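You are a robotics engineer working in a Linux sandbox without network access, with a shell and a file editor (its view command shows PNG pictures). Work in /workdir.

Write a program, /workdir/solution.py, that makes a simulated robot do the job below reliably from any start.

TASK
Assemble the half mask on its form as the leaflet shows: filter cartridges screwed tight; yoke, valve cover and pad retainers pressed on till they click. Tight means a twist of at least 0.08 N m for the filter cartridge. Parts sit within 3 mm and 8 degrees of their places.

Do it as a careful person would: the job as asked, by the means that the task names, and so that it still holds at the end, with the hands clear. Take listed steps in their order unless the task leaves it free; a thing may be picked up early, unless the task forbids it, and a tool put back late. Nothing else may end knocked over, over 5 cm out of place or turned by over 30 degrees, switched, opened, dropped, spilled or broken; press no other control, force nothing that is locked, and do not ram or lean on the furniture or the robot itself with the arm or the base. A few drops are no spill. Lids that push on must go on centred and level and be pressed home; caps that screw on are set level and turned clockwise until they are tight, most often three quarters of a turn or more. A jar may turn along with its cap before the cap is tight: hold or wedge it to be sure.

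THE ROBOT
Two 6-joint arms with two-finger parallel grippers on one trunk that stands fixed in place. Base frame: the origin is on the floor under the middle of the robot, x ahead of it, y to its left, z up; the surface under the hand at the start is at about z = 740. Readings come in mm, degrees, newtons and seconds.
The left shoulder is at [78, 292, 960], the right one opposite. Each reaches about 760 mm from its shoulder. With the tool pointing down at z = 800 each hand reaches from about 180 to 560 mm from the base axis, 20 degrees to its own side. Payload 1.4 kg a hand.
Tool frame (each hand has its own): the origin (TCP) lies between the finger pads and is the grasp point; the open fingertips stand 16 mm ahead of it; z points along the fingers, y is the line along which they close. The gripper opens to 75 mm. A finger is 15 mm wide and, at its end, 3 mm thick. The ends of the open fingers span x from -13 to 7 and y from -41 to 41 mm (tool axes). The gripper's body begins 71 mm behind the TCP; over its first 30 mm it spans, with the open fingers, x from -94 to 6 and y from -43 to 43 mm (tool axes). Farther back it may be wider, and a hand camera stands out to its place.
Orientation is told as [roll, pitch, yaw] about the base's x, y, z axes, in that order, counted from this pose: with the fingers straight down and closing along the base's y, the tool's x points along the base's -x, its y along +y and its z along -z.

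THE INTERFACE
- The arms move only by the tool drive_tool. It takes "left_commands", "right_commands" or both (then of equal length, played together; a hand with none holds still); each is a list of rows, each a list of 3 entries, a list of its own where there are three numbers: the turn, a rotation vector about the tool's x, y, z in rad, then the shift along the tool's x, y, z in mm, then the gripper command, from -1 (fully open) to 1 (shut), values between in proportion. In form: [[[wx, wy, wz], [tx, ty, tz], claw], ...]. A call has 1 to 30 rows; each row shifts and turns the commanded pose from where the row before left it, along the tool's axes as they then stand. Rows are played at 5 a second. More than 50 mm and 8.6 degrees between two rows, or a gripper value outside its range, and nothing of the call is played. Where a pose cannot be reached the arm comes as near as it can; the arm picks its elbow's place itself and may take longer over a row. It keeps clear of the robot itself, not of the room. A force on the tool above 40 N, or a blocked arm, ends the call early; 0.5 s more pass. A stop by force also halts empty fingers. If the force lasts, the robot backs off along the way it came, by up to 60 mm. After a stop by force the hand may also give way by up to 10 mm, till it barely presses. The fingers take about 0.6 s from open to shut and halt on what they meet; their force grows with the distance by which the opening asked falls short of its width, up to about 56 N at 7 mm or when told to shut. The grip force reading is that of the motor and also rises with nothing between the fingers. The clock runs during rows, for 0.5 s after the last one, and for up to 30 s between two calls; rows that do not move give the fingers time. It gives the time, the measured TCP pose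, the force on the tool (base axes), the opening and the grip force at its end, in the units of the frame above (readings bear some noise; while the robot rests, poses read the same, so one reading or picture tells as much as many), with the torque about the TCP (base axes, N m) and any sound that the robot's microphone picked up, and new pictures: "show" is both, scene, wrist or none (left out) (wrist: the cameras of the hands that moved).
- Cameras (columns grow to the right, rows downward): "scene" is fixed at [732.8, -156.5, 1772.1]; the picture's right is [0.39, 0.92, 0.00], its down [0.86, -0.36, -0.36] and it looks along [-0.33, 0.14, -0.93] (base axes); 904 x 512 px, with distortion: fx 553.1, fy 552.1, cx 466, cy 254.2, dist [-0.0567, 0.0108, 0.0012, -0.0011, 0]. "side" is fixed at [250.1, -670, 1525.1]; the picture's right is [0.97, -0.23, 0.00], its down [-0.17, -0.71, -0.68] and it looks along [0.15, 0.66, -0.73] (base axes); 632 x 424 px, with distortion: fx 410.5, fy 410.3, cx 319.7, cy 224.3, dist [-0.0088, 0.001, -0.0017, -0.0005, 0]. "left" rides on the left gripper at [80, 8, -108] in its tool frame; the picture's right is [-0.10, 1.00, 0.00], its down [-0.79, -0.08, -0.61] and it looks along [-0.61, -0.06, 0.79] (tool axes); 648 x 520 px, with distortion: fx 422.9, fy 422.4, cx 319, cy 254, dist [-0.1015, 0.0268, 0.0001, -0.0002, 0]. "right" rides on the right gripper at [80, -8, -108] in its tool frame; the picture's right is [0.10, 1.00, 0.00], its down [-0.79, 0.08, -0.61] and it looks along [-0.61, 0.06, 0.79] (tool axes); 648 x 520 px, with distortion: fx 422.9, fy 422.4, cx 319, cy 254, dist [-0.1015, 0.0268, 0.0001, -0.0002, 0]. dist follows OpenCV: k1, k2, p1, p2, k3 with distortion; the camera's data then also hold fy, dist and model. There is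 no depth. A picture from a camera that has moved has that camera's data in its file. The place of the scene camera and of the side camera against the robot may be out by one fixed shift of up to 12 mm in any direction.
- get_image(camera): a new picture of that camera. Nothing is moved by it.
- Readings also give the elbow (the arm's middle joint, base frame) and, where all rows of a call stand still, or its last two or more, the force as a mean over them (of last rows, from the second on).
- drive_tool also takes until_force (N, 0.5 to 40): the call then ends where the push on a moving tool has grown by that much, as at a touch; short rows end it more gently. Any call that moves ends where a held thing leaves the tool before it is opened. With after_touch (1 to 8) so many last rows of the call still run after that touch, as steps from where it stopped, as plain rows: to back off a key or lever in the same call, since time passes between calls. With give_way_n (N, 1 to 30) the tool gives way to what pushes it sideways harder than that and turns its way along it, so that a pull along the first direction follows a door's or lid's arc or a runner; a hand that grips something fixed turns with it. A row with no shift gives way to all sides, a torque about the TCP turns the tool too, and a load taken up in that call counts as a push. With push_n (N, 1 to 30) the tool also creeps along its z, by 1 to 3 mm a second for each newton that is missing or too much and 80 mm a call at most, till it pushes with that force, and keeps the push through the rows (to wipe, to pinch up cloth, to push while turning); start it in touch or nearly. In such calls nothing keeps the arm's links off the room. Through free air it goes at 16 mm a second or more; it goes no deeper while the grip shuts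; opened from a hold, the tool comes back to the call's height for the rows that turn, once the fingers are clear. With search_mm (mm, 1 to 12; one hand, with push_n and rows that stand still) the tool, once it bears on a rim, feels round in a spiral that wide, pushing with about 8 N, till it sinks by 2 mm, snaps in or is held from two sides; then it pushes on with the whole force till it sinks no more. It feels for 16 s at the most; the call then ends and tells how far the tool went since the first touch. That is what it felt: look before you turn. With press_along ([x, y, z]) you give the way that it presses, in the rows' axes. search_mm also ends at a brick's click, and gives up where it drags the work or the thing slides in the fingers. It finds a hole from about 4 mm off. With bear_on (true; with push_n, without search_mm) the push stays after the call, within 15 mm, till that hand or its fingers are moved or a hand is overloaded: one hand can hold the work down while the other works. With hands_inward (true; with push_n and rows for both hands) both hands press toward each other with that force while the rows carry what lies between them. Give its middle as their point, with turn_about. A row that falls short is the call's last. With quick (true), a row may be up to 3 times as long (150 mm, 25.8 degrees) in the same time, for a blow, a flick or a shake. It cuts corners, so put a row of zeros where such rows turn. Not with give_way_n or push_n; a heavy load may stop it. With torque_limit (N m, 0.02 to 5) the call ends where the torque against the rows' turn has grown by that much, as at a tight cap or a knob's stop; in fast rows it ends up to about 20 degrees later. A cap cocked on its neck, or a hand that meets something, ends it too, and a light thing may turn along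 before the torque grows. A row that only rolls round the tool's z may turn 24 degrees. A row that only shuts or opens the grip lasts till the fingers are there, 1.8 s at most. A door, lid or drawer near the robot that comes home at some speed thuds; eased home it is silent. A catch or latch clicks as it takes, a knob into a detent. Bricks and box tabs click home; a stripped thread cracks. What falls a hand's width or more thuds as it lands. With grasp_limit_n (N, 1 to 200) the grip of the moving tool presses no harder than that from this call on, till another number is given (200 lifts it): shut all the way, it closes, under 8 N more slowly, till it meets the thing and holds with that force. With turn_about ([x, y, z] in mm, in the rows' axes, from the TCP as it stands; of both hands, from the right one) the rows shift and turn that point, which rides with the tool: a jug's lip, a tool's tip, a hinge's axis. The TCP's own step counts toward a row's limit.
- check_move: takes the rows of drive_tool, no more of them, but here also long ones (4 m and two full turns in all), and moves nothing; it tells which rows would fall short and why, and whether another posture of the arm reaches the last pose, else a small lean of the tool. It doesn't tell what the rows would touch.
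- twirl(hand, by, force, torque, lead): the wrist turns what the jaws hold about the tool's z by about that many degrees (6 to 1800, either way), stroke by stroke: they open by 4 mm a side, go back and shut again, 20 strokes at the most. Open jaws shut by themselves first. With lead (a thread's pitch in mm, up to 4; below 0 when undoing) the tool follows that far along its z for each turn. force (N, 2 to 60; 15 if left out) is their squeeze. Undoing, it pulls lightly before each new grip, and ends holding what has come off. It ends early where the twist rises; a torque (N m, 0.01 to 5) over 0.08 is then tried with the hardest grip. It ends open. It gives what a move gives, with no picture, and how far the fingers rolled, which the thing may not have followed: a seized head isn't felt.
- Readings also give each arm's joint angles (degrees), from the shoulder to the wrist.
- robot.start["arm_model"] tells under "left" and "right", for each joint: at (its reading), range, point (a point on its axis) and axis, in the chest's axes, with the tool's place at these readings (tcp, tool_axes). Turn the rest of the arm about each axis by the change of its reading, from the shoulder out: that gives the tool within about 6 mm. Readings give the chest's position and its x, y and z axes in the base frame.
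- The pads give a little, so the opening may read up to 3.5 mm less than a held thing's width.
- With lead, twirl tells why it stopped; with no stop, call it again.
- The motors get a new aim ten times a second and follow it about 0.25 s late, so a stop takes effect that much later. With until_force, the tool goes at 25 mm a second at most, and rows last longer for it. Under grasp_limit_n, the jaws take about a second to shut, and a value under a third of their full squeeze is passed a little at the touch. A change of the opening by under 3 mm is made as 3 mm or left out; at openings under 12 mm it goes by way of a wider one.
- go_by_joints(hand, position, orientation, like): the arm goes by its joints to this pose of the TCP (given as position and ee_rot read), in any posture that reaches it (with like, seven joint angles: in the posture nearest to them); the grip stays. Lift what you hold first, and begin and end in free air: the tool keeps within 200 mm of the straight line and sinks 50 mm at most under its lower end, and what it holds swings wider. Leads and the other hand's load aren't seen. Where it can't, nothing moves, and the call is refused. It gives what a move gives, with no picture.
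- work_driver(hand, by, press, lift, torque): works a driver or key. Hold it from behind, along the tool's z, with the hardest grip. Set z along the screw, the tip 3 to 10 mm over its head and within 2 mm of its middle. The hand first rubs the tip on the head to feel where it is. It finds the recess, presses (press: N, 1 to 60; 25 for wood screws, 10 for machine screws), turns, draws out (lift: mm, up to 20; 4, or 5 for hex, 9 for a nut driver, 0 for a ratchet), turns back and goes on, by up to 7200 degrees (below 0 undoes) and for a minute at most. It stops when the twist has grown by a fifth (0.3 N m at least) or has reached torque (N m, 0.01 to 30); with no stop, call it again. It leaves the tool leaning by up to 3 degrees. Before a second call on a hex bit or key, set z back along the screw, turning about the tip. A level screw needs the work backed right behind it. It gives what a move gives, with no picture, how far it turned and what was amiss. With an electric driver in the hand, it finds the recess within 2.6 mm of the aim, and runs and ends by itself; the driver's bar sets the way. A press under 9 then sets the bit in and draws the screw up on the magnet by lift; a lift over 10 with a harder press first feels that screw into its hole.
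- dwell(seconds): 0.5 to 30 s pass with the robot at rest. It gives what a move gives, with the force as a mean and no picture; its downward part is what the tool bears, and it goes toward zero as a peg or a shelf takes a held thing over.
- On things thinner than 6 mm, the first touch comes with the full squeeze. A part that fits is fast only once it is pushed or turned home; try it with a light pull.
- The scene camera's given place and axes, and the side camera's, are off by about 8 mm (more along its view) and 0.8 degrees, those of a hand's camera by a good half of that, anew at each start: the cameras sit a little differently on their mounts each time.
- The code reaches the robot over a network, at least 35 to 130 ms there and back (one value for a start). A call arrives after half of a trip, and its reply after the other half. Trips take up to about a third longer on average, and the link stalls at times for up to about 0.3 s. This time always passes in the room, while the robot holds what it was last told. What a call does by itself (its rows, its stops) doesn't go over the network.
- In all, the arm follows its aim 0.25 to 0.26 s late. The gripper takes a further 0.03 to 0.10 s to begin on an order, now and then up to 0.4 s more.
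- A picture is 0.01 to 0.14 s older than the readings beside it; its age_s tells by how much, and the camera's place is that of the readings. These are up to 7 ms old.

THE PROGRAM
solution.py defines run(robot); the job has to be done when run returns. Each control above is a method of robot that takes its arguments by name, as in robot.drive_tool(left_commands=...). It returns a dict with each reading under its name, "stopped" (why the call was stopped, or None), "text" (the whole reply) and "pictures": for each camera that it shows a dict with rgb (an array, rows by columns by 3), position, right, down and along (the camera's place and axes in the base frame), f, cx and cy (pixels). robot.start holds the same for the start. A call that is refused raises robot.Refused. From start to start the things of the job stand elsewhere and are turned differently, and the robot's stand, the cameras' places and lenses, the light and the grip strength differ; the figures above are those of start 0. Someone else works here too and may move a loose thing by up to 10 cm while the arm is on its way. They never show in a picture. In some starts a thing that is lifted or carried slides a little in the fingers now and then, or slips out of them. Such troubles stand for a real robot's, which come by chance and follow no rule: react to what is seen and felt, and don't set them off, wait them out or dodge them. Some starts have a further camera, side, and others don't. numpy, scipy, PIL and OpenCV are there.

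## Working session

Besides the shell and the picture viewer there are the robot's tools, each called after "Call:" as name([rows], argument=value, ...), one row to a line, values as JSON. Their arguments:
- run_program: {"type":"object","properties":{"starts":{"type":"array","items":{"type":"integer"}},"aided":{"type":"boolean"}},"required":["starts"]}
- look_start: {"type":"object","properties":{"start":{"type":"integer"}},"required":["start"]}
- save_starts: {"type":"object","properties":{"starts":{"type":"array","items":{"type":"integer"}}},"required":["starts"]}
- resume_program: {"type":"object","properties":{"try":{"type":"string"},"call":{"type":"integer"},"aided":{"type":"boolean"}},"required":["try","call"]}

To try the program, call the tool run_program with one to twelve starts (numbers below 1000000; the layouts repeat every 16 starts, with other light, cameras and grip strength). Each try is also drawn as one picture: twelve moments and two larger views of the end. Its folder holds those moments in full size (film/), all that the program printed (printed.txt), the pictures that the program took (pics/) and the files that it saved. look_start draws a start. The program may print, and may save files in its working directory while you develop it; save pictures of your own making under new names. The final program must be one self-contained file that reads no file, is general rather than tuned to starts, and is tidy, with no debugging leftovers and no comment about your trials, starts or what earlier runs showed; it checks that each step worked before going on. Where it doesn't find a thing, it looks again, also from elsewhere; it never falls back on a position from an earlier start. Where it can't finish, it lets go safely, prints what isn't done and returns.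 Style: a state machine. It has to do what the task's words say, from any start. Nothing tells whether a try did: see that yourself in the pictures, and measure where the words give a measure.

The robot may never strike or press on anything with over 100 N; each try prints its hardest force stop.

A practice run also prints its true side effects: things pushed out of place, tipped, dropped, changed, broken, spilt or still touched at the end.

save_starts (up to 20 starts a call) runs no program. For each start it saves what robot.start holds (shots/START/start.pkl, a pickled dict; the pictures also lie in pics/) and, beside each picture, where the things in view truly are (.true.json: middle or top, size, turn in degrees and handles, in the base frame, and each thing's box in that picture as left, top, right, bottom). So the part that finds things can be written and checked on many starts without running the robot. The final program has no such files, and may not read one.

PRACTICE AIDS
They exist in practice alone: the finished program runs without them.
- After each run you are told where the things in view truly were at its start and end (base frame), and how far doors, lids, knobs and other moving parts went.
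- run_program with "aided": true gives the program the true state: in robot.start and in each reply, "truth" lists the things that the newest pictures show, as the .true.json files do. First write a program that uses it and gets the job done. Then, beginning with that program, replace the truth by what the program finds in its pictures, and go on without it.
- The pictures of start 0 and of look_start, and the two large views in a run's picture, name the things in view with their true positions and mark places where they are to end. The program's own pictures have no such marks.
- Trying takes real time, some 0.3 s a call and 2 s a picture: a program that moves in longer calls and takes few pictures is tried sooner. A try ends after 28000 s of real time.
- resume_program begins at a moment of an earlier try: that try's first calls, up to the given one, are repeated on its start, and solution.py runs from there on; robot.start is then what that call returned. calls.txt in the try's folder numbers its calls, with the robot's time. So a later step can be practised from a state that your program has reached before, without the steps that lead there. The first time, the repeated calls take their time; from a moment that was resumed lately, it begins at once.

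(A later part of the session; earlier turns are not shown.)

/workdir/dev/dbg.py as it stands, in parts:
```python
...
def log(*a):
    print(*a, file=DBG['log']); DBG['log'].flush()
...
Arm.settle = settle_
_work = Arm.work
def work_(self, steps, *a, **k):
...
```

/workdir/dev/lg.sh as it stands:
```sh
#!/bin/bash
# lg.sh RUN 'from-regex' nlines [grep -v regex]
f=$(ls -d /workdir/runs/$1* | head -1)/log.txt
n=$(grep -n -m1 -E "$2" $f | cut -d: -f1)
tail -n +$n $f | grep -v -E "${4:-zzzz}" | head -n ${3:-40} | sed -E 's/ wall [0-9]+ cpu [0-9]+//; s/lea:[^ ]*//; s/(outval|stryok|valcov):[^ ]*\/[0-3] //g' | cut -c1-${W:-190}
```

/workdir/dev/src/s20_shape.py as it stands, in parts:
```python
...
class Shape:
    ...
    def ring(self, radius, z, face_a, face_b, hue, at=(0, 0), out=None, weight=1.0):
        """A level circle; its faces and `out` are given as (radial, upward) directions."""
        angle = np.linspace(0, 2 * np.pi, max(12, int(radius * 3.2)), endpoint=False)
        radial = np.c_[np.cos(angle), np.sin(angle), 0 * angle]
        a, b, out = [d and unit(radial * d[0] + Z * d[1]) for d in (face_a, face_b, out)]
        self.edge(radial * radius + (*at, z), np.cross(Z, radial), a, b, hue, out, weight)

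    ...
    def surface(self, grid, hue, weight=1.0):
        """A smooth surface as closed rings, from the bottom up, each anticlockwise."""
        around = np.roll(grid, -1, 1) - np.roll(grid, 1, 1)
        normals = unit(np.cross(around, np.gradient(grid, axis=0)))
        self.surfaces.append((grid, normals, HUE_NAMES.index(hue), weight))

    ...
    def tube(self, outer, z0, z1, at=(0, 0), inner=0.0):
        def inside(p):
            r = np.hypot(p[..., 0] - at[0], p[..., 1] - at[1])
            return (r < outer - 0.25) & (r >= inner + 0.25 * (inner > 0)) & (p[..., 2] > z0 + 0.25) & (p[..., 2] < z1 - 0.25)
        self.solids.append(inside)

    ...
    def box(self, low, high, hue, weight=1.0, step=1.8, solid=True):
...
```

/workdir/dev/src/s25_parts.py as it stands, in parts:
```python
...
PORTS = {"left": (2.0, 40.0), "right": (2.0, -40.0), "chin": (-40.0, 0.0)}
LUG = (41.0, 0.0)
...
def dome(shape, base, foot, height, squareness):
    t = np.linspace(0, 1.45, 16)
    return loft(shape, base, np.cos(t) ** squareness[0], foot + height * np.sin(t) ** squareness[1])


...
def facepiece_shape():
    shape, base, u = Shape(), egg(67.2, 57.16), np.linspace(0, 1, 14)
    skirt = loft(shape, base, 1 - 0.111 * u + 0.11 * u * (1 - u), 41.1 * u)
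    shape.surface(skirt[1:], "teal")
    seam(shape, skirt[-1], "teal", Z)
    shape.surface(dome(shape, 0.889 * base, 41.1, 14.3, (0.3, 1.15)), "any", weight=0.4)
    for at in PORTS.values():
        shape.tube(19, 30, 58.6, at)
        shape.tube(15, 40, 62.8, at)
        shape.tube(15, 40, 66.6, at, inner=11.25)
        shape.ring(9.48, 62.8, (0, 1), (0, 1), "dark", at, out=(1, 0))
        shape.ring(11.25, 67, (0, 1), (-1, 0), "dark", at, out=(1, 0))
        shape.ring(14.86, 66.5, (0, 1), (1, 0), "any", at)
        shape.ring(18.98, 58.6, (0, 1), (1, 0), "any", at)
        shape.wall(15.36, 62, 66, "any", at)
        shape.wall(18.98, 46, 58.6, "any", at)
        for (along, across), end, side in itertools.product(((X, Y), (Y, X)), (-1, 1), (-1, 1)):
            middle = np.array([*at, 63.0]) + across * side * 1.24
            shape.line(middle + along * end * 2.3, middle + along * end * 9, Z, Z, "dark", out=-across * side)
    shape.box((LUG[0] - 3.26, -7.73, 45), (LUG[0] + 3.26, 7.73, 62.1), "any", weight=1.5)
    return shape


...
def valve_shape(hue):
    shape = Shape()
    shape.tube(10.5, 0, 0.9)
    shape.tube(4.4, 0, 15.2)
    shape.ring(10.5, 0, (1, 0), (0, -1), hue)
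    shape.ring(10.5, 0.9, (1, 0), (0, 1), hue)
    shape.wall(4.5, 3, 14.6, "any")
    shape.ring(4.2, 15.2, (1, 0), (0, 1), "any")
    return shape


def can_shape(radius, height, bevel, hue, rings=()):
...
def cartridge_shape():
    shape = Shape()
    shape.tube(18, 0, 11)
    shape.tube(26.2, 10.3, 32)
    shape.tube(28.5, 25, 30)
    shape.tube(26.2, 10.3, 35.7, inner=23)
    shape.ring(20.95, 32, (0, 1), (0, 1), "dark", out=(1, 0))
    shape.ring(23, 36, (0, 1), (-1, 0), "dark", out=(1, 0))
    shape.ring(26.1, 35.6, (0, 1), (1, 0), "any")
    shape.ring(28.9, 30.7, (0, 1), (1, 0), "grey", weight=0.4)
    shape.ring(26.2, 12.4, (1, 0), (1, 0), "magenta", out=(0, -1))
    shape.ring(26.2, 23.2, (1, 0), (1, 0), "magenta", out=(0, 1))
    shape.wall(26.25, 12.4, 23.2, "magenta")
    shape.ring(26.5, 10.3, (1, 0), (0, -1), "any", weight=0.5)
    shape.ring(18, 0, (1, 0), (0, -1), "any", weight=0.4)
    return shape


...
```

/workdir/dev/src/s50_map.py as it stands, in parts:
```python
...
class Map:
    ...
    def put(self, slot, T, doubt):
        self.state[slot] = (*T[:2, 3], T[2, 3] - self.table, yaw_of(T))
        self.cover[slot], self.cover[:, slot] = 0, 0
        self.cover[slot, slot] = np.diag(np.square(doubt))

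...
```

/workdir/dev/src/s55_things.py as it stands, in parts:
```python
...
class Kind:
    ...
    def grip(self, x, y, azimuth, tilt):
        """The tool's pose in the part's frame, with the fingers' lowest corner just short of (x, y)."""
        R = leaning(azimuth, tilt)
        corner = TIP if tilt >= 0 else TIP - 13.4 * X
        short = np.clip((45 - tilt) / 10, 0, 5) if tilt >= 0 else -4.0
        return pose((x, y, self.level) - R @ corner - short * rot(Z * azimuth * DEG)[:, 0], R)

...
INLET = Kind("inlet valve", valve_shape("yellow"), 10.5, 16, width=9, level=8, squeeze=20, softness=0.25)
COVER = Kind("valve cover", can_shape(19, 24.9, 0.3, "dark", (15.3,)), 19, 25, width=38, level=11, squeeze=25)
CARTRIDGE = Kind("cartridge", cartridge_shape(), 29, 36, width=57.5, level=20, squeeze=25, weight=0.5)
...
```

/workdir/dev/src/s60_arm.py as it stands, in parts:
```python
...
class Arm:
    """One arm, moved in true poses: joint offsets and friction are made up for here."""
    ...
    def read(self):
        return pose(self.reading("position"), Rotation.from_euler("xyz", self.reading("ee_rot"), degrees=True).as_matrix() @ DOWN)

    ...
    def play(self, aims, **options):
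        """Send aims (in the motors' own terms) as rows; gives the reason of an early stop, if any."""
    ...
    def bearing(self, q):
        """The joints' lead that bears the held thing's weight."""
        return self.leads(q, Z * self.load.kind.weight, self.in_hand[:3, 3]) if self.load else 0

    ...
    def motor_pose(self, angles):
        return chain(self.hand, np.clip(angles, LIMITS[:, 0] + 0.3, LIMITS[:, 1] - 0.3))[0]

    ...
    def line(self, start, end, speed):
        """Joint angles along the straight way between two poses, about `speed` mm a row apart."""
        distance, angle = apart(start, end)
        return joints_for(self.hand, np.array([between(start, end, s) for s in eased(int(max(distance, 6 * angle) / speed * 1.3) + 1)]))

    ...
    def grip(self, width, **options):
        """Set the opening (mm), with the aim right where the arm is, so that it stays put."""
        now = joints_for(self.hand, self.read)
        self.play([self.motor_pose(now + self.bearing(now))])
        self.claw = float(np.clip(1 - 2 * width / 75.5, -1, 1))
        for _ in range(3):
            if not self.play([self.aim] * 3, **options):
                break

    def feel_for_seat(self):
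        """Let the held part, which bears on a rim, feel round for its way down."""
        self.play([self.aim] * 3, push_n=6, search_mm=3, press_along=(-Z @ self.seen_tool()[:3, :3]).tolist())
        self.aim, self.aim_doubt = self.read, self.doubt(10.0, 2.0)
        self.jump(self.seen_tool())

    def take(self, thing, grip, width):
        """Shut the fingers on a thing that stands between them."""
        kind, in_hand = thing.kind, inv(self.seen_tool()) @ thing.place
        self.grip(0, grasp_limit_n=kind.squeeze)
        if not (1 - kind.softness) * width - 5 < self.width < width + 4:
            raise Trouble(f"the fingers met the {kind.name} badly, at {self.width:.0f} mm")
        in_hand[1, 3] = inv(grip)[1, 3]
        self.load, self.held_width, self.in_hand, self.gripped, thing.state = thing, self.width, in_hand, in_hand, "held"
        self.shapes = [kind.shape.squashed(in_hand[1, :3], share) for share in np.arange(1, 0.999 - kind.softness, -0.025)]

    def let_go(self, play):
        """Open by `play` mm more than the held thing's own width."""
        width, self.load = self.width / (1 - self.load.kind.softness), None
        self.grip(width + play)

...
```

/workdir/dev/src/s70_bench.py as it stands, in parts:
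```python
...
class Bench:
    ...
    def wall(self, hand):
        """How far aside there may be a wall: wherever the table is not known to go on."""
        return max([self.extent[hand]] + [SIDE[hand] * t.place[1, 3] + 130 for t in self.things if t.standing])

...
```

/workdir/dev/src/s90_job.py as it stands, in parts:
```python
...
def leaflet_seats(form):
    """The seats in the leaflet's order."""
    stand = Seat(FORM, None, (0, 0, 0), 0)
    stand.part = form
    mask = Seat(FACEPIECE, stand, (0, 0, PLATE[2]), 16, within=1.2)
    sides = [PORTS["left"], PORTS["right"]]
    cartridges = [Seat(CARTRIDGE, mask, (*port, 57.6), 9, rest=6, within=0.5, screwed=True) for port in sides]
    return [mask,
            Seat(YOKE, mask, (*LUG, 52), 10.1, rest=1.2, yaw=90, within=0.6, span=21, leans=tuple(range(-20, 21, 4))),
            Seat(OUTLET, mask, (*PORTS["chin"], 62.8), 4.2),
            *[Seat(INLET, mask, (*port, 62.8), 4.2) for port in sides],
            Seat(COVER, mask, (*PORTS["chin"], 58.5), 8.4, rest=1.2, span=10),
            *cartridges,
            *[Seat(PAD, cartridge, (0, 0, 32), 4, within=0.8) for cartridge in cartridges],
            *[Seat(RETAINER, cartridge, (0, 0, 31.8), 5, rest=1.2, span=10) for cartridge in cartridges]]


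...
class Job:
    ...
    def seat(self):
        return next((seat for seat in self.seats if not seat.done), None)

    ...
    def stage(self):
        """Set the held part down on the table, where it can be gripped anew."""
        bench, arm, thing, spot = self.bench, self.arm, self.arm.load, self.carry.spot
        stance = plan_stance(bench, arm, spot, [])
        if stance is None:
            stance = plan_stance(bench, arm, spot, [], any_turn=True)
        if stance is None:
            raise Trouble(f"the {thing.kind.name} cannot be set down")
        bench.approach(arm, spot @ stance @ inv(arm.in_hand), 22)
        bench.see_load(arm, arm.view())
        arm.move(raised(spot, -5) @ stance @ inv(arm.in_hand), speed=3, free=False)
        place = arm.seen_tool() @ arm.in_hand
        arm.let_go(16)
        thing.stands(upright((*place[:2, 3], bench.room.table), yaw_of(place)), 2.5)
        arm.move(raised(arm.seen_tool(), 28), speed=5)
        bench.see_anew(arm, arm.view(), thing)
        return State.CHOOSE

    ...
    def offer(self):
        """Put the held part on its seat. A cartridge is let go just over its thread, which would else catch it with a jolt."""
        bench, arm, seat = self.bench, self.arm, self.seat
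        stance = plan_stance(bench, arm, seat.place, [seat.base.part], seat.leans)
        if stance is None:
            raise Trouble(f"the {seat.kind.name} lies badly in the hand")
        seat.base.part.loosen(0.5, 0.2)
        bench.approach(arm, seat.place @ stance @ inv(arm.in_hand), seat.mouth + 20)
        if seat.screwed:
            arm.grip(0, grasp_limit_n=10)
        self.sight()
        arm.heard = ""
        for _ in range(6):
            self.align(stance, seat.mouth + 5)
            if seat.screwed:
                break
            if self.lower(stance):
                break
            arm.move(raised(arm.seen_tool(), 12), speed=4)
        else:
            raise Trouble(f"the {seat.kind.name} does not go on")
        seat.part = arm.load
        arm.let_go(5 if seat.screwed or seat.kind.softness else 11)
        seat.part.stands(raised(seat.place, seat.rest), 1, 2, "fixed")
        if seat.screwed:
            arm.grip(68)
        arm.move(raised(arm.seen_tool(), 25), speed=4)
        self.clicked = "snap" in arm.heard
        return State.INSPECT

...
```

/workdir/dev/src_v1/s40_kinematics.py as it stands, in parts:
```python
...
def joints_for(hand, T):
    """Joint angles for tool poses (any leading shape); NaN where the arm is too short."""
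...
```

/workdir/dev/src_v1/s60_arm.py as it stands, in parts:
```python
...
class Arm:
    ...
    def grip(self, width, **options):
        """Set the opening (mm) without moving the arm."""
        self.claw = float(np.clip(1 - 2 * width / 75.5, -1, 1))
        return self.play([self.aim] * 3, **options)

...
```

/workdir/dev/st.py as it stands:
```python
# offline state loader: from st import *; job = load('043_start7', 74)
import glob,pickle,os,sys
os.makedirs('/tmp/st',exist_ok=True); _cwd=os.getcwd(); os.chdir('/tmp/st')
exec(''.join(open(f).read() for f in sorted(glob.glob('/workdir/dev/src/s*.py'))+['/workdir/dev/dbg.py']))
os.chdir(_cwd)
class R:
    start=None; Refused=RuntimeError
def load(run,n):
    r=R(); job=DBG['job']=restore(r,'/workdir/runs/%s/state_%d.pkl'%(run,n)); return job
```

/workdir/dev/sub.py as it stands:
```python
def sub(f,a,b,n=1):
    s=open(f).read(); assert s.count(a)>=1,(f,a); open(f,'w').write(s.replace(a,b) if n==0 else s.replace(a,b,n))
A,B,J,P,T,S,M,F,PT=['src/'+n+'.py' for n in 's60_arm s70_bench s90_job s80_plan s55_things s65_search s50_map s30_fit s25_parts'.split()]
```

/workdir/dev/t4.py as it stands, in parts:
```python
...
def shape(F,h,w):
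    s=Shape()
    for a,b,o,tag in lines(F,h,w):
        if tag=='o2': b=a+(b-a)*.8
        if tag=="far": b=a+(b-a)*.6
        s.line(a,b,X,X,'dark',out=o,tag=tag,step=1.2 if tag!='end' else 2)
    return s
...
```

```bash
cd /workdir/dev
python - <<'E'
from sub import *
s=open(PT).read()
i=s.index('    shape.surface(dome(shape, 0.889'); j=s.index('    shape.box((LUG[0]')
s=s[:i]+'''    shape.surface(dome(shape, 0.888 * base, 40.7, 14.45, (0.3, 1.15)), "any", weight=0.4)
    for at in PORTS.values():
        shape.tube(19, 30, 58.4, at)
        shape.tube(15, 40, 62.6, at)
        shape.tube(15, 40, 66.4, at, inner=11.2)
        shape.ring(9.48, 62.6, (0, 1), (0, 1), "dark", at, out=(1, 0))
        shape.ring(11.2, 66.63, (0, 1), (-1, 0), "dark", at, out=(1, 0))
        shape.ring(15, 66.4, (0, 1), (1, 0), "any", at)
        shape.ring(18.97, 58.4, (0, 1), (1, 0), "any", at)
        shape.wall(15.03, 62, 66, "any", at)
        shape.wall(19, 46, 58.4, "any", at)
        for (along, across), end, side in itertools.product(((X, Y), (Y, X)), (-1, 1), (-1, 1)):
            middle = np.array([*at, 62.64]) + across * side * 1.24
            shape.line(middle + along * end * 2.3, middle + along * end * 9, Z, Z, "dark", out=-across * side)
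'''+s[j:]
s=s.replace('1 - 0.111 * u + 0.11 * u * (1 - u), 41.1 * u','1 - 0.112 * u + 0.11 * u * (1 - u), 40.7 * u')
i=s.index('    shape.tube(18, 0, 11)'); j=s.index('    return shape',i)
s=s[:i]+'''    shape.tube(18, 0, 11)
    shape.tube(26, 10.2, 31.7)
    shape.tube(28.3, 25, 30)
    shape.tube(26, 10.2, 35.6, inner=22.7)
    shape.ring(20.88, 31.65, (0, 1), (0, 1), "dark", out=(1, 0))
    shape.ring(22.64, 35.8, (0, 1), (-1, 0), "dark", out=(1, 0))
    shape.ring(25.98, 35.8, (0, 1), (1, 0), "any")
    shape.ring(28.7, 30.6, (0, 1), (1, 0), "grey", weight=0.4)
    shape.ring(26, 12.45, (1, 0), (1, 0), "magenta", out=(0, -1))
    shape.ring(26, 23.35, (1, 0), (1, 0), "magenta", out=(0, 1))
    shape.wall(26.1, 12.45, 23.35, "magenta")
    shape.ring(26.1, 10.2, (1, 0), (0, -1), "any", weight=0.5)
    shape.ring(17.95, 0, (1, 0), (0, -1), "any", weight=0.4)
'''+s[j:]
i=s.index('    shape.tube(10.5, 0, 0.9)'); j=s.index('    return shape',i)
s=s[:i]+'''    shape.tube(10.4, 0, 0.9)
    shape.tube(4.35, 0, 15.05)
    shape.ring(10.4, 0, (1, 0), (0, -1), hue)
    shape.ring(10.4, 0.9, (1, 0), (0, 1), hue)
    shape.wall(4.45, 3, 14.5, "any")
    shape.ring(4.16, 15.05, (1, 0), (0, 1), "any")
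'''+s[j:]
open(PT,'w').write(s)
sub(T,'can_shape(19, 24.9, 0.3, "dark", (15.3,))','can_shape(18.9, 24.85, 0.1, "dark", (15.34,))')
sub(J,'(*port, 57.6), 9,','(*port, 57.7), 9,')
sub(J,'62.8), 4.2)','62.6), 4.1)',0)
sub(J,'58.5), 8.4,','58.4), 8.3,')
sub(A,'''        """Set the opening (mm), with the aim right where the arm is, so that it stays put."""
        now = joints_for(self.hand, self.read)
        self.play([self.motor_pose(now + self.bearing(now))])
        self.claw''','''        """Set the opening (mm) without moving the arm."""
        self.claw''')
sub(A,'''    def feel_for_seat(self):''','''    def relax(self):
        """Set the aim right where the arm is, so that it neither presses nor creeps."""
        now = joints_for(self.hand, self.read)
        self.play([self.motor_pose(now + self.bearing(now))])

    def feel_for_seat(self):''')
sub(A,'''        self.grip(0, grasp_limit_n=kind.squeeze)
''','''        self.relax()
        self.grip(0, grasp_limit_n=kind.squeeze)
''')
sub(J,'''        seat.part = arm.load
''','''        seat.part = arm.load
        if not seat.screwed:
            arm.relax()
''')
sub(J,'''        arm.let_go(16)''','''        arm.relax()
        arm.let_go(16)''')
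sub('dbg.py',"_work = Arm.work","""def _moved(name):
    f = getattr(Arm, name)
    def g(self, *a, **k):
        T = self.read; r = f(self, *a, **k); d = (self.read - T)[:3, 3]
        if np.abs(d).max() > .7: log('      ' + name, np.round(a, 1), 'moved', d.round(1))
        return r
    setattr(Arm, name, g)
_moved('grip'); _moved('relax')
_work = Arm.work""")
E
for s in 0 2 3 5 6 7; do grep -m2 -E "== .* (FETCH|OFFER) cartridge" ../runs/045_start$s/log.txt | cut -c1-60; done; ./lg.sh 045_start6 'FETCH dust pad' 150 'settle' | cut -c1-210 | sed -E 's/inlval:[^ ]* //g'
```

```text
== c354 t492 wall 422 cpu 36 FETCH cartridge right | masfac:
== c368 t511 wall 438 cpu 37 OFFER cartridge right | masfac:
== c396 t521 wall 456 cpu 41 FETCH cartridge right | masfac:
== c400 t530 wall 463 cpu 42 FETCH cartridge right | masfac:
== c376 t578 wall 477 cpu 43 FETCH cartridge right | masfac:
== c390 t596 wall 491 cpu 43 OFFER cartridge right | masfac:
== c278 t406 wall 342 cpu 37 FETCH cartridge left | masfac:5
== c292 t424 wall 356 cpu 37 OFFER cartridge left | masfac:5
== c311 t422 wall 364 cpu 41 FETCH cartridge right | masfac:
== c315 t430 wall 370 cpu 42 FETCH cartridge right | masfac:
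== c366 t527 wall 462 cpu 46 FETCH cartridge right | masfac:
== c386 t551 wall 479 cpu 46 OFFER cartridge right | masfac:
== c587 t871 FETCH dust pad right | masfac:554,-120,783/-91/0 filcar:555,-160,826/153/0 filcar:557,-80,826/-7/0 
    v105 see dust pad OK s 0.84 n 104 sur 1.1 at [382.9 -79.8 739.1] 0.0 drift [0.7 0.5 1. ]
    v106 see dust pad OK s 0.83 n 106 sur 0.9 at [383.3 -80.1 739.3] 0.0 drift [0.2 0.5 0.2]
    v107 see dust pad OK s 0.83 n 107 sur 0.9 at [383.3 -80.1 739.3] 0.0 drift [ 0.4  0.5 -0.2]
    v108 load dust pad OK s 0.93 n 84 sur 3.5 moved [-2.3 -0.  -0.8] [-0.3  1.   0.2] w 33.3
== c603 t891 OFFER dust pad right | masfac:554,-120,783/-91/0 duspad:381,-84,769/26/0 filcar:555,-160,826/153/0 filcar:557,-80,826/-7/0
    v109 see cartridge OK s 0.83 n 303 sur 1.6 at [562.4 -72.6 807.2] 0.0 drift [-0.2  0.9  1.2]
    v109 load dust pad OK s 0.82 n 84 sur 0.6 moved [-0.7 -0.   1.1] [-0.1 -0.5  0.1] w 33.3
   sight [ 0.18  1.46 28.52] [  0.5  -0.7 -14.8]
    v110 see cartridge OK s 0.82 n 263 sur 1.0 at [562.4 -72.6 807.2] 0.0 drift [0.5 0.1 0.5]
    v110 load dust pad OK s 0.90 n 83 sur 0.3 moved [ 0.1  0.1 -0.1] [ 0.  0. -0.] w 33.3
   sight [ 0.31 -0.54  8.27] [ -0.  -0. -15.]
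    v111 see cartridge OK s 0.82 n 248 sur 1.2 at [562.4 -72.6 807.2] 0.0 drift [ 1.1 -1.   0.5]
    v111 load dust pad OK s 0.81 n 73 sur 0.5 moved [-0.1  0.   0.1] [ 0.1  0.8 -0. ] w 33.3
   sight [ 0.47 -0.46  0.7 ] [ -0.4   0.4 -15. ]
== c615 t913 INSPECT dust pad right | masfac:554,-120,784/-91/0 duspad:559,-80,844/10/0 filcar:555,-160,826/153/0 filcar:557,-80,826/-7/0 
    v112 see cartridge FAIL s 0.54 n 326 sur 6.3 at [562.4 -72.6 807.2] 0.0 drift [ 1.  -1.   0.5]
    v112 see dust pad FAIL s 0.41 n 81 sur 4.2 at [562.4 -72.6 839.2] 0.0 drift [ 1.  -1.   0.5]
   measure dust pad None
    v113 see cartridge OK s 0.81 n 247 sur 1.1 at [561.6 -72.7 807.1] 0.0 drift [1.  0.1 0.5]
    v113 see dust pad OK s 0.83 n 88 sur 1.0 at [562.9 -72.3 839. ] 0.0 drift [0.3 0.  1. ]
   measure dust pad [ 2.06  0.44 -0.82]
== c620 t922 CHOOSE dust pad right | masfac:555,-120,783/-90/0 duspad:557,-80,844/34/0 filcar:557,-160,826/154/0 filcar:556,-80,826/-5/0 
  plan dust pad [ 339.07 -222.28] 25.5 right tilt 23.0 w 44 spot None
== c620 t922 FETCH dust pad right | masfac:555,-120,783/-90/0 duspad:557,-80,844/34/0 filcar:557,-160,826/154/0 filcar:556,-80,826/-5/0 
    v114 see dust pad OK s 0.77 n 103 sur 2.0 at [ 344.  -221.5  738.7] 0.0 drift [1.4 0.4 1.7]
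    v115 see dust pad OK s 0.81 n 105 sur 1.0 at [ 343.9 -221.4  738.4] 0.0 drift [1.  0.2 0.9]
    v116 see dust pad OK s 0.83 n 105 sur 0.9 at [ 343.9 -221.4  738.4] 0.0 drift [1.1 0.4 0.8]
    v117 load dust pad OK s 0.82 n 82 sur 0.7 moved [-0.5  0.  -0.2] [-0.4  0.   0.2] w 33.6
== c634 t939 OFFER dust pad right | masfac:555,-120,783/-90/0 duspad:557,-80,844/34/0 duspad:335,-225,769/-86/0 filcar:557,-160,826/154/0 
    v118 see cartridge OK s 0.81 n 270 sur 1.4 at [ 562.2 -152.7  805.9] 0.0 drift [-0.4 -0.5  0.2]
    v118 load dust pad OK s 0.81 n 83 sur 0.7 moved [ 0. -0.  0.] [ 0.1 -0.1 -0. ] w 33.6
   sight [ 0.11 -1.36 29.42] [ 0.  -0.4  0.1]
    v119 see cartridge OK s 0.77 n 241 sur 0.6 at [ 562.2 -152.7  805.9] 0.0 drift [-0.2 -1.1 -0. ]
    v119 load dust pad OK s 0.89 n 82 sur 0.7 moved [ 0.1  0.1 -0.1] [-0.2  0.1  0.1] w 33.6
   sight [ 0.52 -0.66  9.13] [ 0.2 -0.  -0.2]
    v120 see cartridge OK s 0.78 n 230 sur 0.6 at [ 562.2 -152.7  805.9] 0.0 drift [-0.3 -1.   0. ]
    v120 load dust pad OK s 0.88 n 82 sur 0.7 moved [ 0. -0. -0.] [ 0. -0. -0.] w 33.6
   sight [ 0.27 -0.46  9.2 ] [-0. -0. -0.]
    v121 see cartridge OK s 0.79 n 208 sur 0.6 at [ 562.2 -152.7  805.9] 0.0 drift [ 0.3 -1.4 -0. ]
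    v121 load dust pad OK s 0.86 n 67 sur 0.9 moved [-0.2  0.1  0.1] [ 0.1  0.4 -0. ] w 33.6
   sight [ 0.39  0.16 -0.54] [-0.1  0.3 -0.1]
== c653 t967 INSPECT dust pad right | masfac:555,-120,783/-90/0 duspad:557,-80,844/34/0 duspad:556,-160,844/-86/0 filcar:557,-160,826/154/
    v122 see cartridge FAIL s 0.26 n 240 sur 3.3 at [ 562.2 -152.7  805.9] 0.0 drift [ 0.3 -1.4 -0. ]
    v122 see dust pad FAIL s 0.34 n 104 sur 1.2 at [ 562.2 -152.7  837.9] 0.0 drift [ 0.3 -1.4 -0. ]
   measure dust pad None
    v123 see cartridge FAIL s 0.30 n 250 sur 3.5 at [ 562.2 -152.7  805.9] 0.0 drift [0. 0. 0.]
    v123 see dust pad FAIL s 0.38 n 90 sur 3.7 at [ 562.2 -152.7  837.9] 0.0 drift [0. 0. 0.]
   measure dust pad None
    v124 see cartridge FAIL s 0.28 n 232 sur 2.3 at [ 562.2 -152.7  805.9] 0.0 drift [0. 0. 0.]
    v124 see dust pad FAIL s 0.42 n 91 sur 4.7 at [ 562.2 -152.7  837.9] 0.0 drift [0. 0. 0.]
   measure dust pad None
    v125 see cartridge FAIL s 0.30 n 217 sur 3.9 at [ 562.2 -152.7  805.9] 0.0 drift [0. 0. 0.]
    v125 see dust pad FAIL s 0.33 n 93 sur 2.0 at [ 562.2 -152.7  837.9] 0.0 drift [0. 0. 0.]
   measure dust pad None
!! INSPECT: the dust pad is not on its seat
== c666 t990 RECOVER dust pad right | masfac:532,-109,823/-124/2 duspad:556,-76,883/1/2 duspad:510,-141,886/-120/2 filcar:511,-142,867/121/
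== c668 t997 SURVEY dust pad right | masfac:532,-109,823/-124/2 duspad:556,-76,883/1/2 duspad:510,-141,886/-120/2 filcar:511,-142,867/121/2
  things form fix 559,-112 | leafle fix 743,-196 | facepi fix 558,-113 | yoke fix 601,-111 | outlet fix 519,-113 | inlet  fix 560,-72 | inlet  fix 562,-152 | valve  fix 520,-113 | cartri fix
== c670 t1002 CHOOSE dust pad right | masfac:530,-117,803/-115/18 outval:484,-99,825/64/18 duspad:528,-77,863/-10/18 duspad:481,-160,859/
  plan dust pad [ 458.37 -173.89] 12.1 right tilt 20.0 w 44 spot None
== c670 t1002 FETCH dust pad right | masfac:530,-117,803/-115/18 outval:484,-99,825/64/18 duspad:528,-77,863/-10/18 duspad:481,-160,859/-
    v126 see dust pad FAIL s 0.41 n 82 sur 4.6 at [ 458.4 -173.9  738.6] 0.0 drift [0. 0. 0.]
!! FETCH: the dust pad is not where it was
== c674 t1010 RECOVER dust pad right | 
== c677 t1015 SURVEY dust pad right | 
  things form fix 559,-112 | leafle fix 743,-196 | facepi fix 558,-113 | yoke fix 601,-111 | outlet fix 519,-113 | inlet  fix 560,-72 | inlet  fix 562,-152 | valve  fix 520,-113 | cartri fix
== c679 t1019 CHOOSE dust pad right | 
  plan dust pad [ 434.37 -136.94] 24.6 right tilt 23.0 w 44 spot None
== c679 t1019 FETCH dust pad right | 
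    v127 see dust pad OK s 0.84 n 103 sur 1.2 at [ 439.5 -137.3  738.5] 0.0 drift [0.4 0.4 0.9]
    v128 see dust pad OK s 0.80 n 105 sur 1.4 at [ 439.9 -138.4  738.4] 0.0 drift [0.6 1.4 1.1]
    v129 see dust pad OK s 0.80 n 105 sur 1.8 at [ 439.9 -138.4  738.4] 0.0 drift [0.8 2.8 1.7]
    v130 see dust pad OK s 0.80 n 105 sur 4.6 at [ 439.9 -138.4  738.4] 0.0 drift [2.5 4.7 6.1]
  t=1049 c713 STOPPED stopped (right hand): the force on the tool passed its limit at 40 N (the readings are from after the stop); the commanded pose is now the measured one
  t=1049 c713 reply {'stopped (right hand)': 'the force on the tool passed its limit at 40 N (the readings are from after the stop); the commanded pose is now the measured one'}
  t=1050 c714 STOPPED stopped (right hand): the force on the tool passed its limit at 43 N (the readings are from after the stop); the commanded pose is now the measured one
  t=1050 c714 reply {'stopped (right hand)': 'the force on the tool passed its limit at 43 N (the readings are from after the stop); the commanded pose is now the measured one'}
  t=1052 c715 STOPPED stopped (right hand): the force on the tool passed its limit at 40 N (the readings are from after the stop); the commanded pose is now the measured one
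  t=1052 c715 reply {'stopped (right hand)': 'the force on the tool passed its limit at 40 N (the readings are from after the stop); the commanded pose is now the measured one'}
  t=1053 c716 STOPPED stopped (right hand): the force on the tool passed its limit at 44 N (the readings are from after the stop); the commanded pose is now the measured one
  t=1053 c716 reply {'stopped (right hand)': 'the force on the tool passed its limit at 44 N (the readings are from after the stop); the commanded pose is now the measured one'}
  t=1054 c717 STOPPED stopped (right hand): the force on the tool passed its limit at 44 N (the readings are from after the stop); the commanded pose is now the measured one
  t=1054 c717 reply {'stopped (right hand)': 'the force on the tool passed its limit at 44 N (the readings are from after the stop); the commanded pose is now the measured one'}
  t=1055 c718 STOPPED stopped (right hand): the force on the tool passed its limit at 45 N (the readings are from after the stop); the commanded pose is now the measured one
  t=1055 c718 reply {'stopped (right hand)': 'the force on the tool passed its limit at 45 N (the readings are from after the stop); the commanded pose is now the measured one'}
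    v131 see dust pad OK s 0.82 n 104 sur 0.9 at [ 439.9 -138.4  738.4] 0.0 drift [ 0.9 -0.3  0.1]
  t=1056 c720 STOPPED stopped (right hand): the force on the tool passed its limit at 43 N (the readings are from after the stop); the commanded pose is now the measured one
  t=1056 c720 reply {'stopped (right hand)': 'the force on the tool passed its limit at 43 N (the readings are from after the stop); the commanded pose is now the measured one'}
  t=1057 c721 STOPPED stopped (right hand): the force on the tool passed its limit at 45 N (the readings are from after the stop); the commanded pose is now the measured one
  t=1057 c721 reply {'stopped (right hand)': 'the force on the tool passed its limit at 45 N (the readings are from after the stop); the commanded pose is now the measured one'}
  t=1059 c722 STOPPED stopped (right hand): the force on the tool passed its limit at 42 N (the readings are from after the stop); the commanded pose is now the measured one
  t=1059 c722 reply {'stopped (right hand)': 'the force on the tool passed its limit at 42 N (the readings are from after the stop); the commanded pose is now the measured one'}
  t=1060 c723 STOPPED stopped (right hand): the force on the tool passed its limit at 46 N (the readings are from after the stop); the commanded pose is now the measured one
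  t=1060 c723 reply {'stopped (right hand)': 'the force on the tool passed its limit at 46 N (the readings are from after the stop); the commanded pose is now the measured one'}
  t=1061 c724 STOPPED stopped (right hand): the force on the tool passed its limit at 45 N (the readings are from after the stop); the commanded pose is now the measured one
  t=1061 c724 reply {'stopped (right hand)': 'the force on the tool passed its limit at 45 N (the readings are from after the stop); the commanded pose is now the measured one'}
  t=1062 c725 STOPPED stopped (right hand): the force on the tool passed its limit at 45 N (the readings are from after the stop); the commanded pose is now the measured one
  t=1062 c725 reply {'stopped (right hand)': 'the force on the tool passed its limit at 45 N (the readings are from after the stop); the commanded pose is now the measured one'}
  t=1063 c726 STOPPED stopped (right hand): the force on the tool passed its limit at 43 N (the readings are from after the stop); the commanded pose is now the measured one
  t=1063 c726 reply {'stopped (right hand)': 'the force on the tool passed its limit at 43 N (the readings are from after the stop); the commanded pose is now the measured one'}
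  t=1064 c727 STOPPED stopped (right hand): the force on the tool passed its limit at 48 N (the readings are from after the stop); the commanded pose is now the measured one
  t=1064 c727 reply {'stopped (right hand)': 'the force on the tool passed its limit at 48 N (the readings are from after the stop); the commanded pose is now the measured one'}
    v132 see dust pad OK s 0.66 n 100 sur 2.4 at [ 439.9 -138.4  738.4] 0.0 drift [-1.3 -2.9  1.1]
!! FETCH: the fingers met the dust pad badly, at 0 mm
== c730 t1071 RECOVER dust pad right | masfac:546,-112,801/-113/16 outval:503,-90,826/66/16 duspad:552,-62,854/-5/16 duspad:435,-139,745
== c733 t1076 SURVEY dust pad right | masfac:546,-112,801/-113/16 outval:503,-90,826/66/16 duspad:552,-62,854/-5/16 duspad:435,-139,745/
  things form fix 559,-112 | leafle fix 743,-196 | facepi fix 558,-113 | yoke fix 601,-111 | outlet fix 520,-113 | inlet  fix 560,-72 | inlet  fix 562,-152 | valve  fix 520,-113 | cartri fix
== c735 t1082 CHOOSE dust pad right | masfac:562,-106,798/-107/16 outval:526,-84,834/71/16 duspad:580,-53,845/-1/16 duspad:435,-139,745/
  plan dust pad [ 439.88 -138.4 ] 23.5 right tilt 20.0 w 44 spot None
== c735 t1082 FETCH dust pad right | masfac:562,-106,798/-107/16 outval:526,-84,834/71/16 duspad:580,-53,845/-1/16 duspad:435,-139,745/1
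    v133 see dust pad OK s 0.77 n 104 sur 1.3 at [ 441.  -134.3  738.4] 0.0 drift [ 0.6 -0.4  0.9]
  t=1091 c740 STOPPED stopped (right hand): the force on the tool passed its limit at 164 N (the readings are from after the stop); the commanded pose is now the measured one
  t=1091 c740 reply {'stopped (right hand)': 'the force on the tool passed its limit at 164 N (the readings are from after the stop); the commanded pose is now the measured one'}
    v134 see dust pad FAIL s 0.52 n 94 sur 1.1 at [ 441.  -134.3  738.4] 0.0 drift [ 0.8 -0.4  0.8]
!! FETCH: the dust pad is not where it was
== c748 t1097 RECOVER dust pad right | masfac:562,-106,798/-107/16 outval:526,-84,834/71/16 duspad:580,-53,845/-1/16 duspad:437,-137,743
== c751 t1102 SURVEY dust pad right | masfac:562,-106,798/-107/16 outval:526,-84,834/71/16 duspad:580,-53,845/-1/16 duspad:437,-137,743/
  things form fix 559,-112 | leafle fix 743,-196 | facepi fix 558,-113 | yoke fix 601,-111 | outlet fix 520,-113 | inlet  fix 560,-72 | inlet  fix 562,-152 | valve  fix 520,-113 | cartri fix
== c753 t1108 CHOOSE dust pad right | 
  plan dust pad [ 430.26 -145.31] 24.7 right tilt 23.0 w 44 spot None
== c753 t1108 FETCH dust pad right | 
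  t=1112 c756 reply {'right hand out of reach, approached as far as the arm can': 'row 2 (row 2: joint 4 at its end (1 is at the shoulder); short by 9.0 mm and 5.0 degrees)'}
!! FETCH: the arm was stopped: right hand out of reach, approached as far as the arm can
== c756 t1112 RECOVER dust pad right | 
== c758 t1114 SURVEY dust pad right | 
  things form fix 559,-112 | leafle fix 743,-196 | facepi fix 558,-113 | yoke fix 601,-111 | outlet fix 520,-113 | inlet  fix 560,-72 | inlet  fix 562,-152 | valve  fix 520,-113 | cartri fix
== c760 t1117 CHOOSE dust pad right | 
  plan dust pad [ 430.26 -145.31] 24.7 right tilt 23.0 w 44 spot None
== c760 t1117 FETCH dust pad right | 
    v135 see dust pad OK s 0.78 n 105 sur 0.9 at [ 432.6 -144.6  738.4] 0.0 drift [0.6 0.3 0.9]
  t=1126 c765 STOPPED stopped (right hand): the force on the tool passed its limit at 128 N (the readings are from after the stop); the commanded pose is now the measured one
  t=1126 c765 reply {'stopped (right hand)': 'the force on the tool passed its limit at 128 N (the readings are from after the stop); the commanded pose is now the measured one'}
    v136 see dust pad OK s 0.90 n 98 sur 0.8 at [ 432.7 -144.   738.3] 0.0 drift [ 0.6 -0.3  0.6]
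    v137 see dust pad OK s 0.89 n 98 sur 1.2 at [ 432.7 -144.   738.3] 0.0 drift [ 0.3 -1.8  0.8]
    v138 see dust pad OK s 0.89 n 97 sur 1.8 at [ 432.7 -144.   738.3] 0.0 drift [ 0.7 -2.8  1.2]
  t=1146 c793 STOPPED stopped (right hand): the force on the tool passed its limit at 44 N (the readings are from after the stop); the commanded pose is now the measured one
  t=1146 c793 reply {'stopped (right hand)': 'the force on the tool passed its limit at 44 N (the readings are from after the stop); the commanded pose is now the measured one'}
  t=1147 c794 STOPPED stopped (right hand): the force on the tool passed its limit at 46 N (the readings are from after the stop); the commanded pose is now the measured one
  t=1147 c794 reply {'stopped (right hand)': 'the force on the tool passed its limit at 46 N (the readings are from after the stop); the commanded pose is now the measured one'}
  t=1148 c795 STOPPED stopped (right hand): the force on the tool passed its limit at 48 N (the readings are from after the stop); the commanded pose is now the measured one
  t=1148 c795 reply {'stopped (right hand)': 'the force on the tool passed its limit at 48 N (the readings are from after the stop); the commanded pose is now the measured one'}
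  t=1150 c796 STOPPED stopped (right hand): the force on the tool passed its limit at 50 N (the readings are from after the stop); the commanded pose is now the measured one
  t=1150 c796 reply {'stopped (right hand)': 'the force on the tool passed its limit at 50 N (the readings are from after the stop); the commanded pose is now the measured one'}
  t=1150 c797 STOPPED stopped (right hand): the force on the tool passed its limit at 48 N (the readings are from after the stop); the commanded pose is now the measured one
  t=1150 c797 reply {'stopped (right hand)': 'the force on the tool passed its limit at 48 N (the readings are from after the stop); the commanded pose is now the measured one'}
  t=1152 c798 STOPPED stopped (right hand): the force on the tool passed its limit at 56 N (the readings are from after the stop); the commanded pose is now the measured one
  t=1152 c798 reply {'stopped (right hand)': 'the force on the tool passed its limit at 56 N (the readings are from after the stop); the commanded pose is now the measured one'}
  t=1153 c799 STOPPED stopped (right hand): the force on the tool passed its limit at 48 N (the readings are from after the stop); the commanded pose is now the measured one
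  t=1153 c799 reply {'stopped (right hand)': 'the force on the tool passed its limit at 48 N (the readings are from after the stop); the commanded pose is now the measured one'}
```

```bash
cd /workdir/dev; ls; wc -l src/*; cat build.sh; cat cfg.py
```

```text
P.json
aik.py
arg.txt
bak
base.py
build.sh
cal2.py
cal3.py
calib.py
cfg.py
d1.py
d2.py
d3.py
dbg.py
dbg_v1.py
dv.py
dv2.py
e1.py
e2.py
e3.py
e4.py
e5.py
hand.pkl
kin.py
lg.sh
mont.py
mot0.py
mot1.py
off.py
p1.py
sag.pkl
shapes_dev.py
src
src_v1
st.py
sub.py
t1.py
t10.py
t11.py
t12.py
t13.py
t14.py
t2.py
t3.py
t4.py
t5.py
t6.py
t7.py
t8.py
t9.py
tr.py
vv.py
x0.py
x1.py
x10.py
x11.py
x12.py
x13.py
x14.py
x15.py
x16.py
x2.py
x3.py
x4.py
x5.py
x6.py
x7.py
x8.py
x9.py
xlib.py
   85 src/s10_math.py
  129 src/s20_shape.py
  159 src/s25_parts.py
  187 src/s30_fit.py
   54 src/s40_kinematics.py
   77 src/s50_map.py
  121 src/s55_things.py
  250 src/s60_arm.py
  158 src/s65_search.py
  279 src/s70_bench.py
  135 src/s80_plan.py
  337 src/s90_job.py
 1971 total
#!/bin/bash
# usage: build.sh extra.py ...   (concatenates src + extras)
cd /workdir/dev; cat src/s*.py "$@" > ../solution.py; python -c "import ast;ast.parse(open('/workdir/solution.py').read())"
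STOP_AFTER = lambda job: sum(s.troubles for s in job.seats) > 6
```

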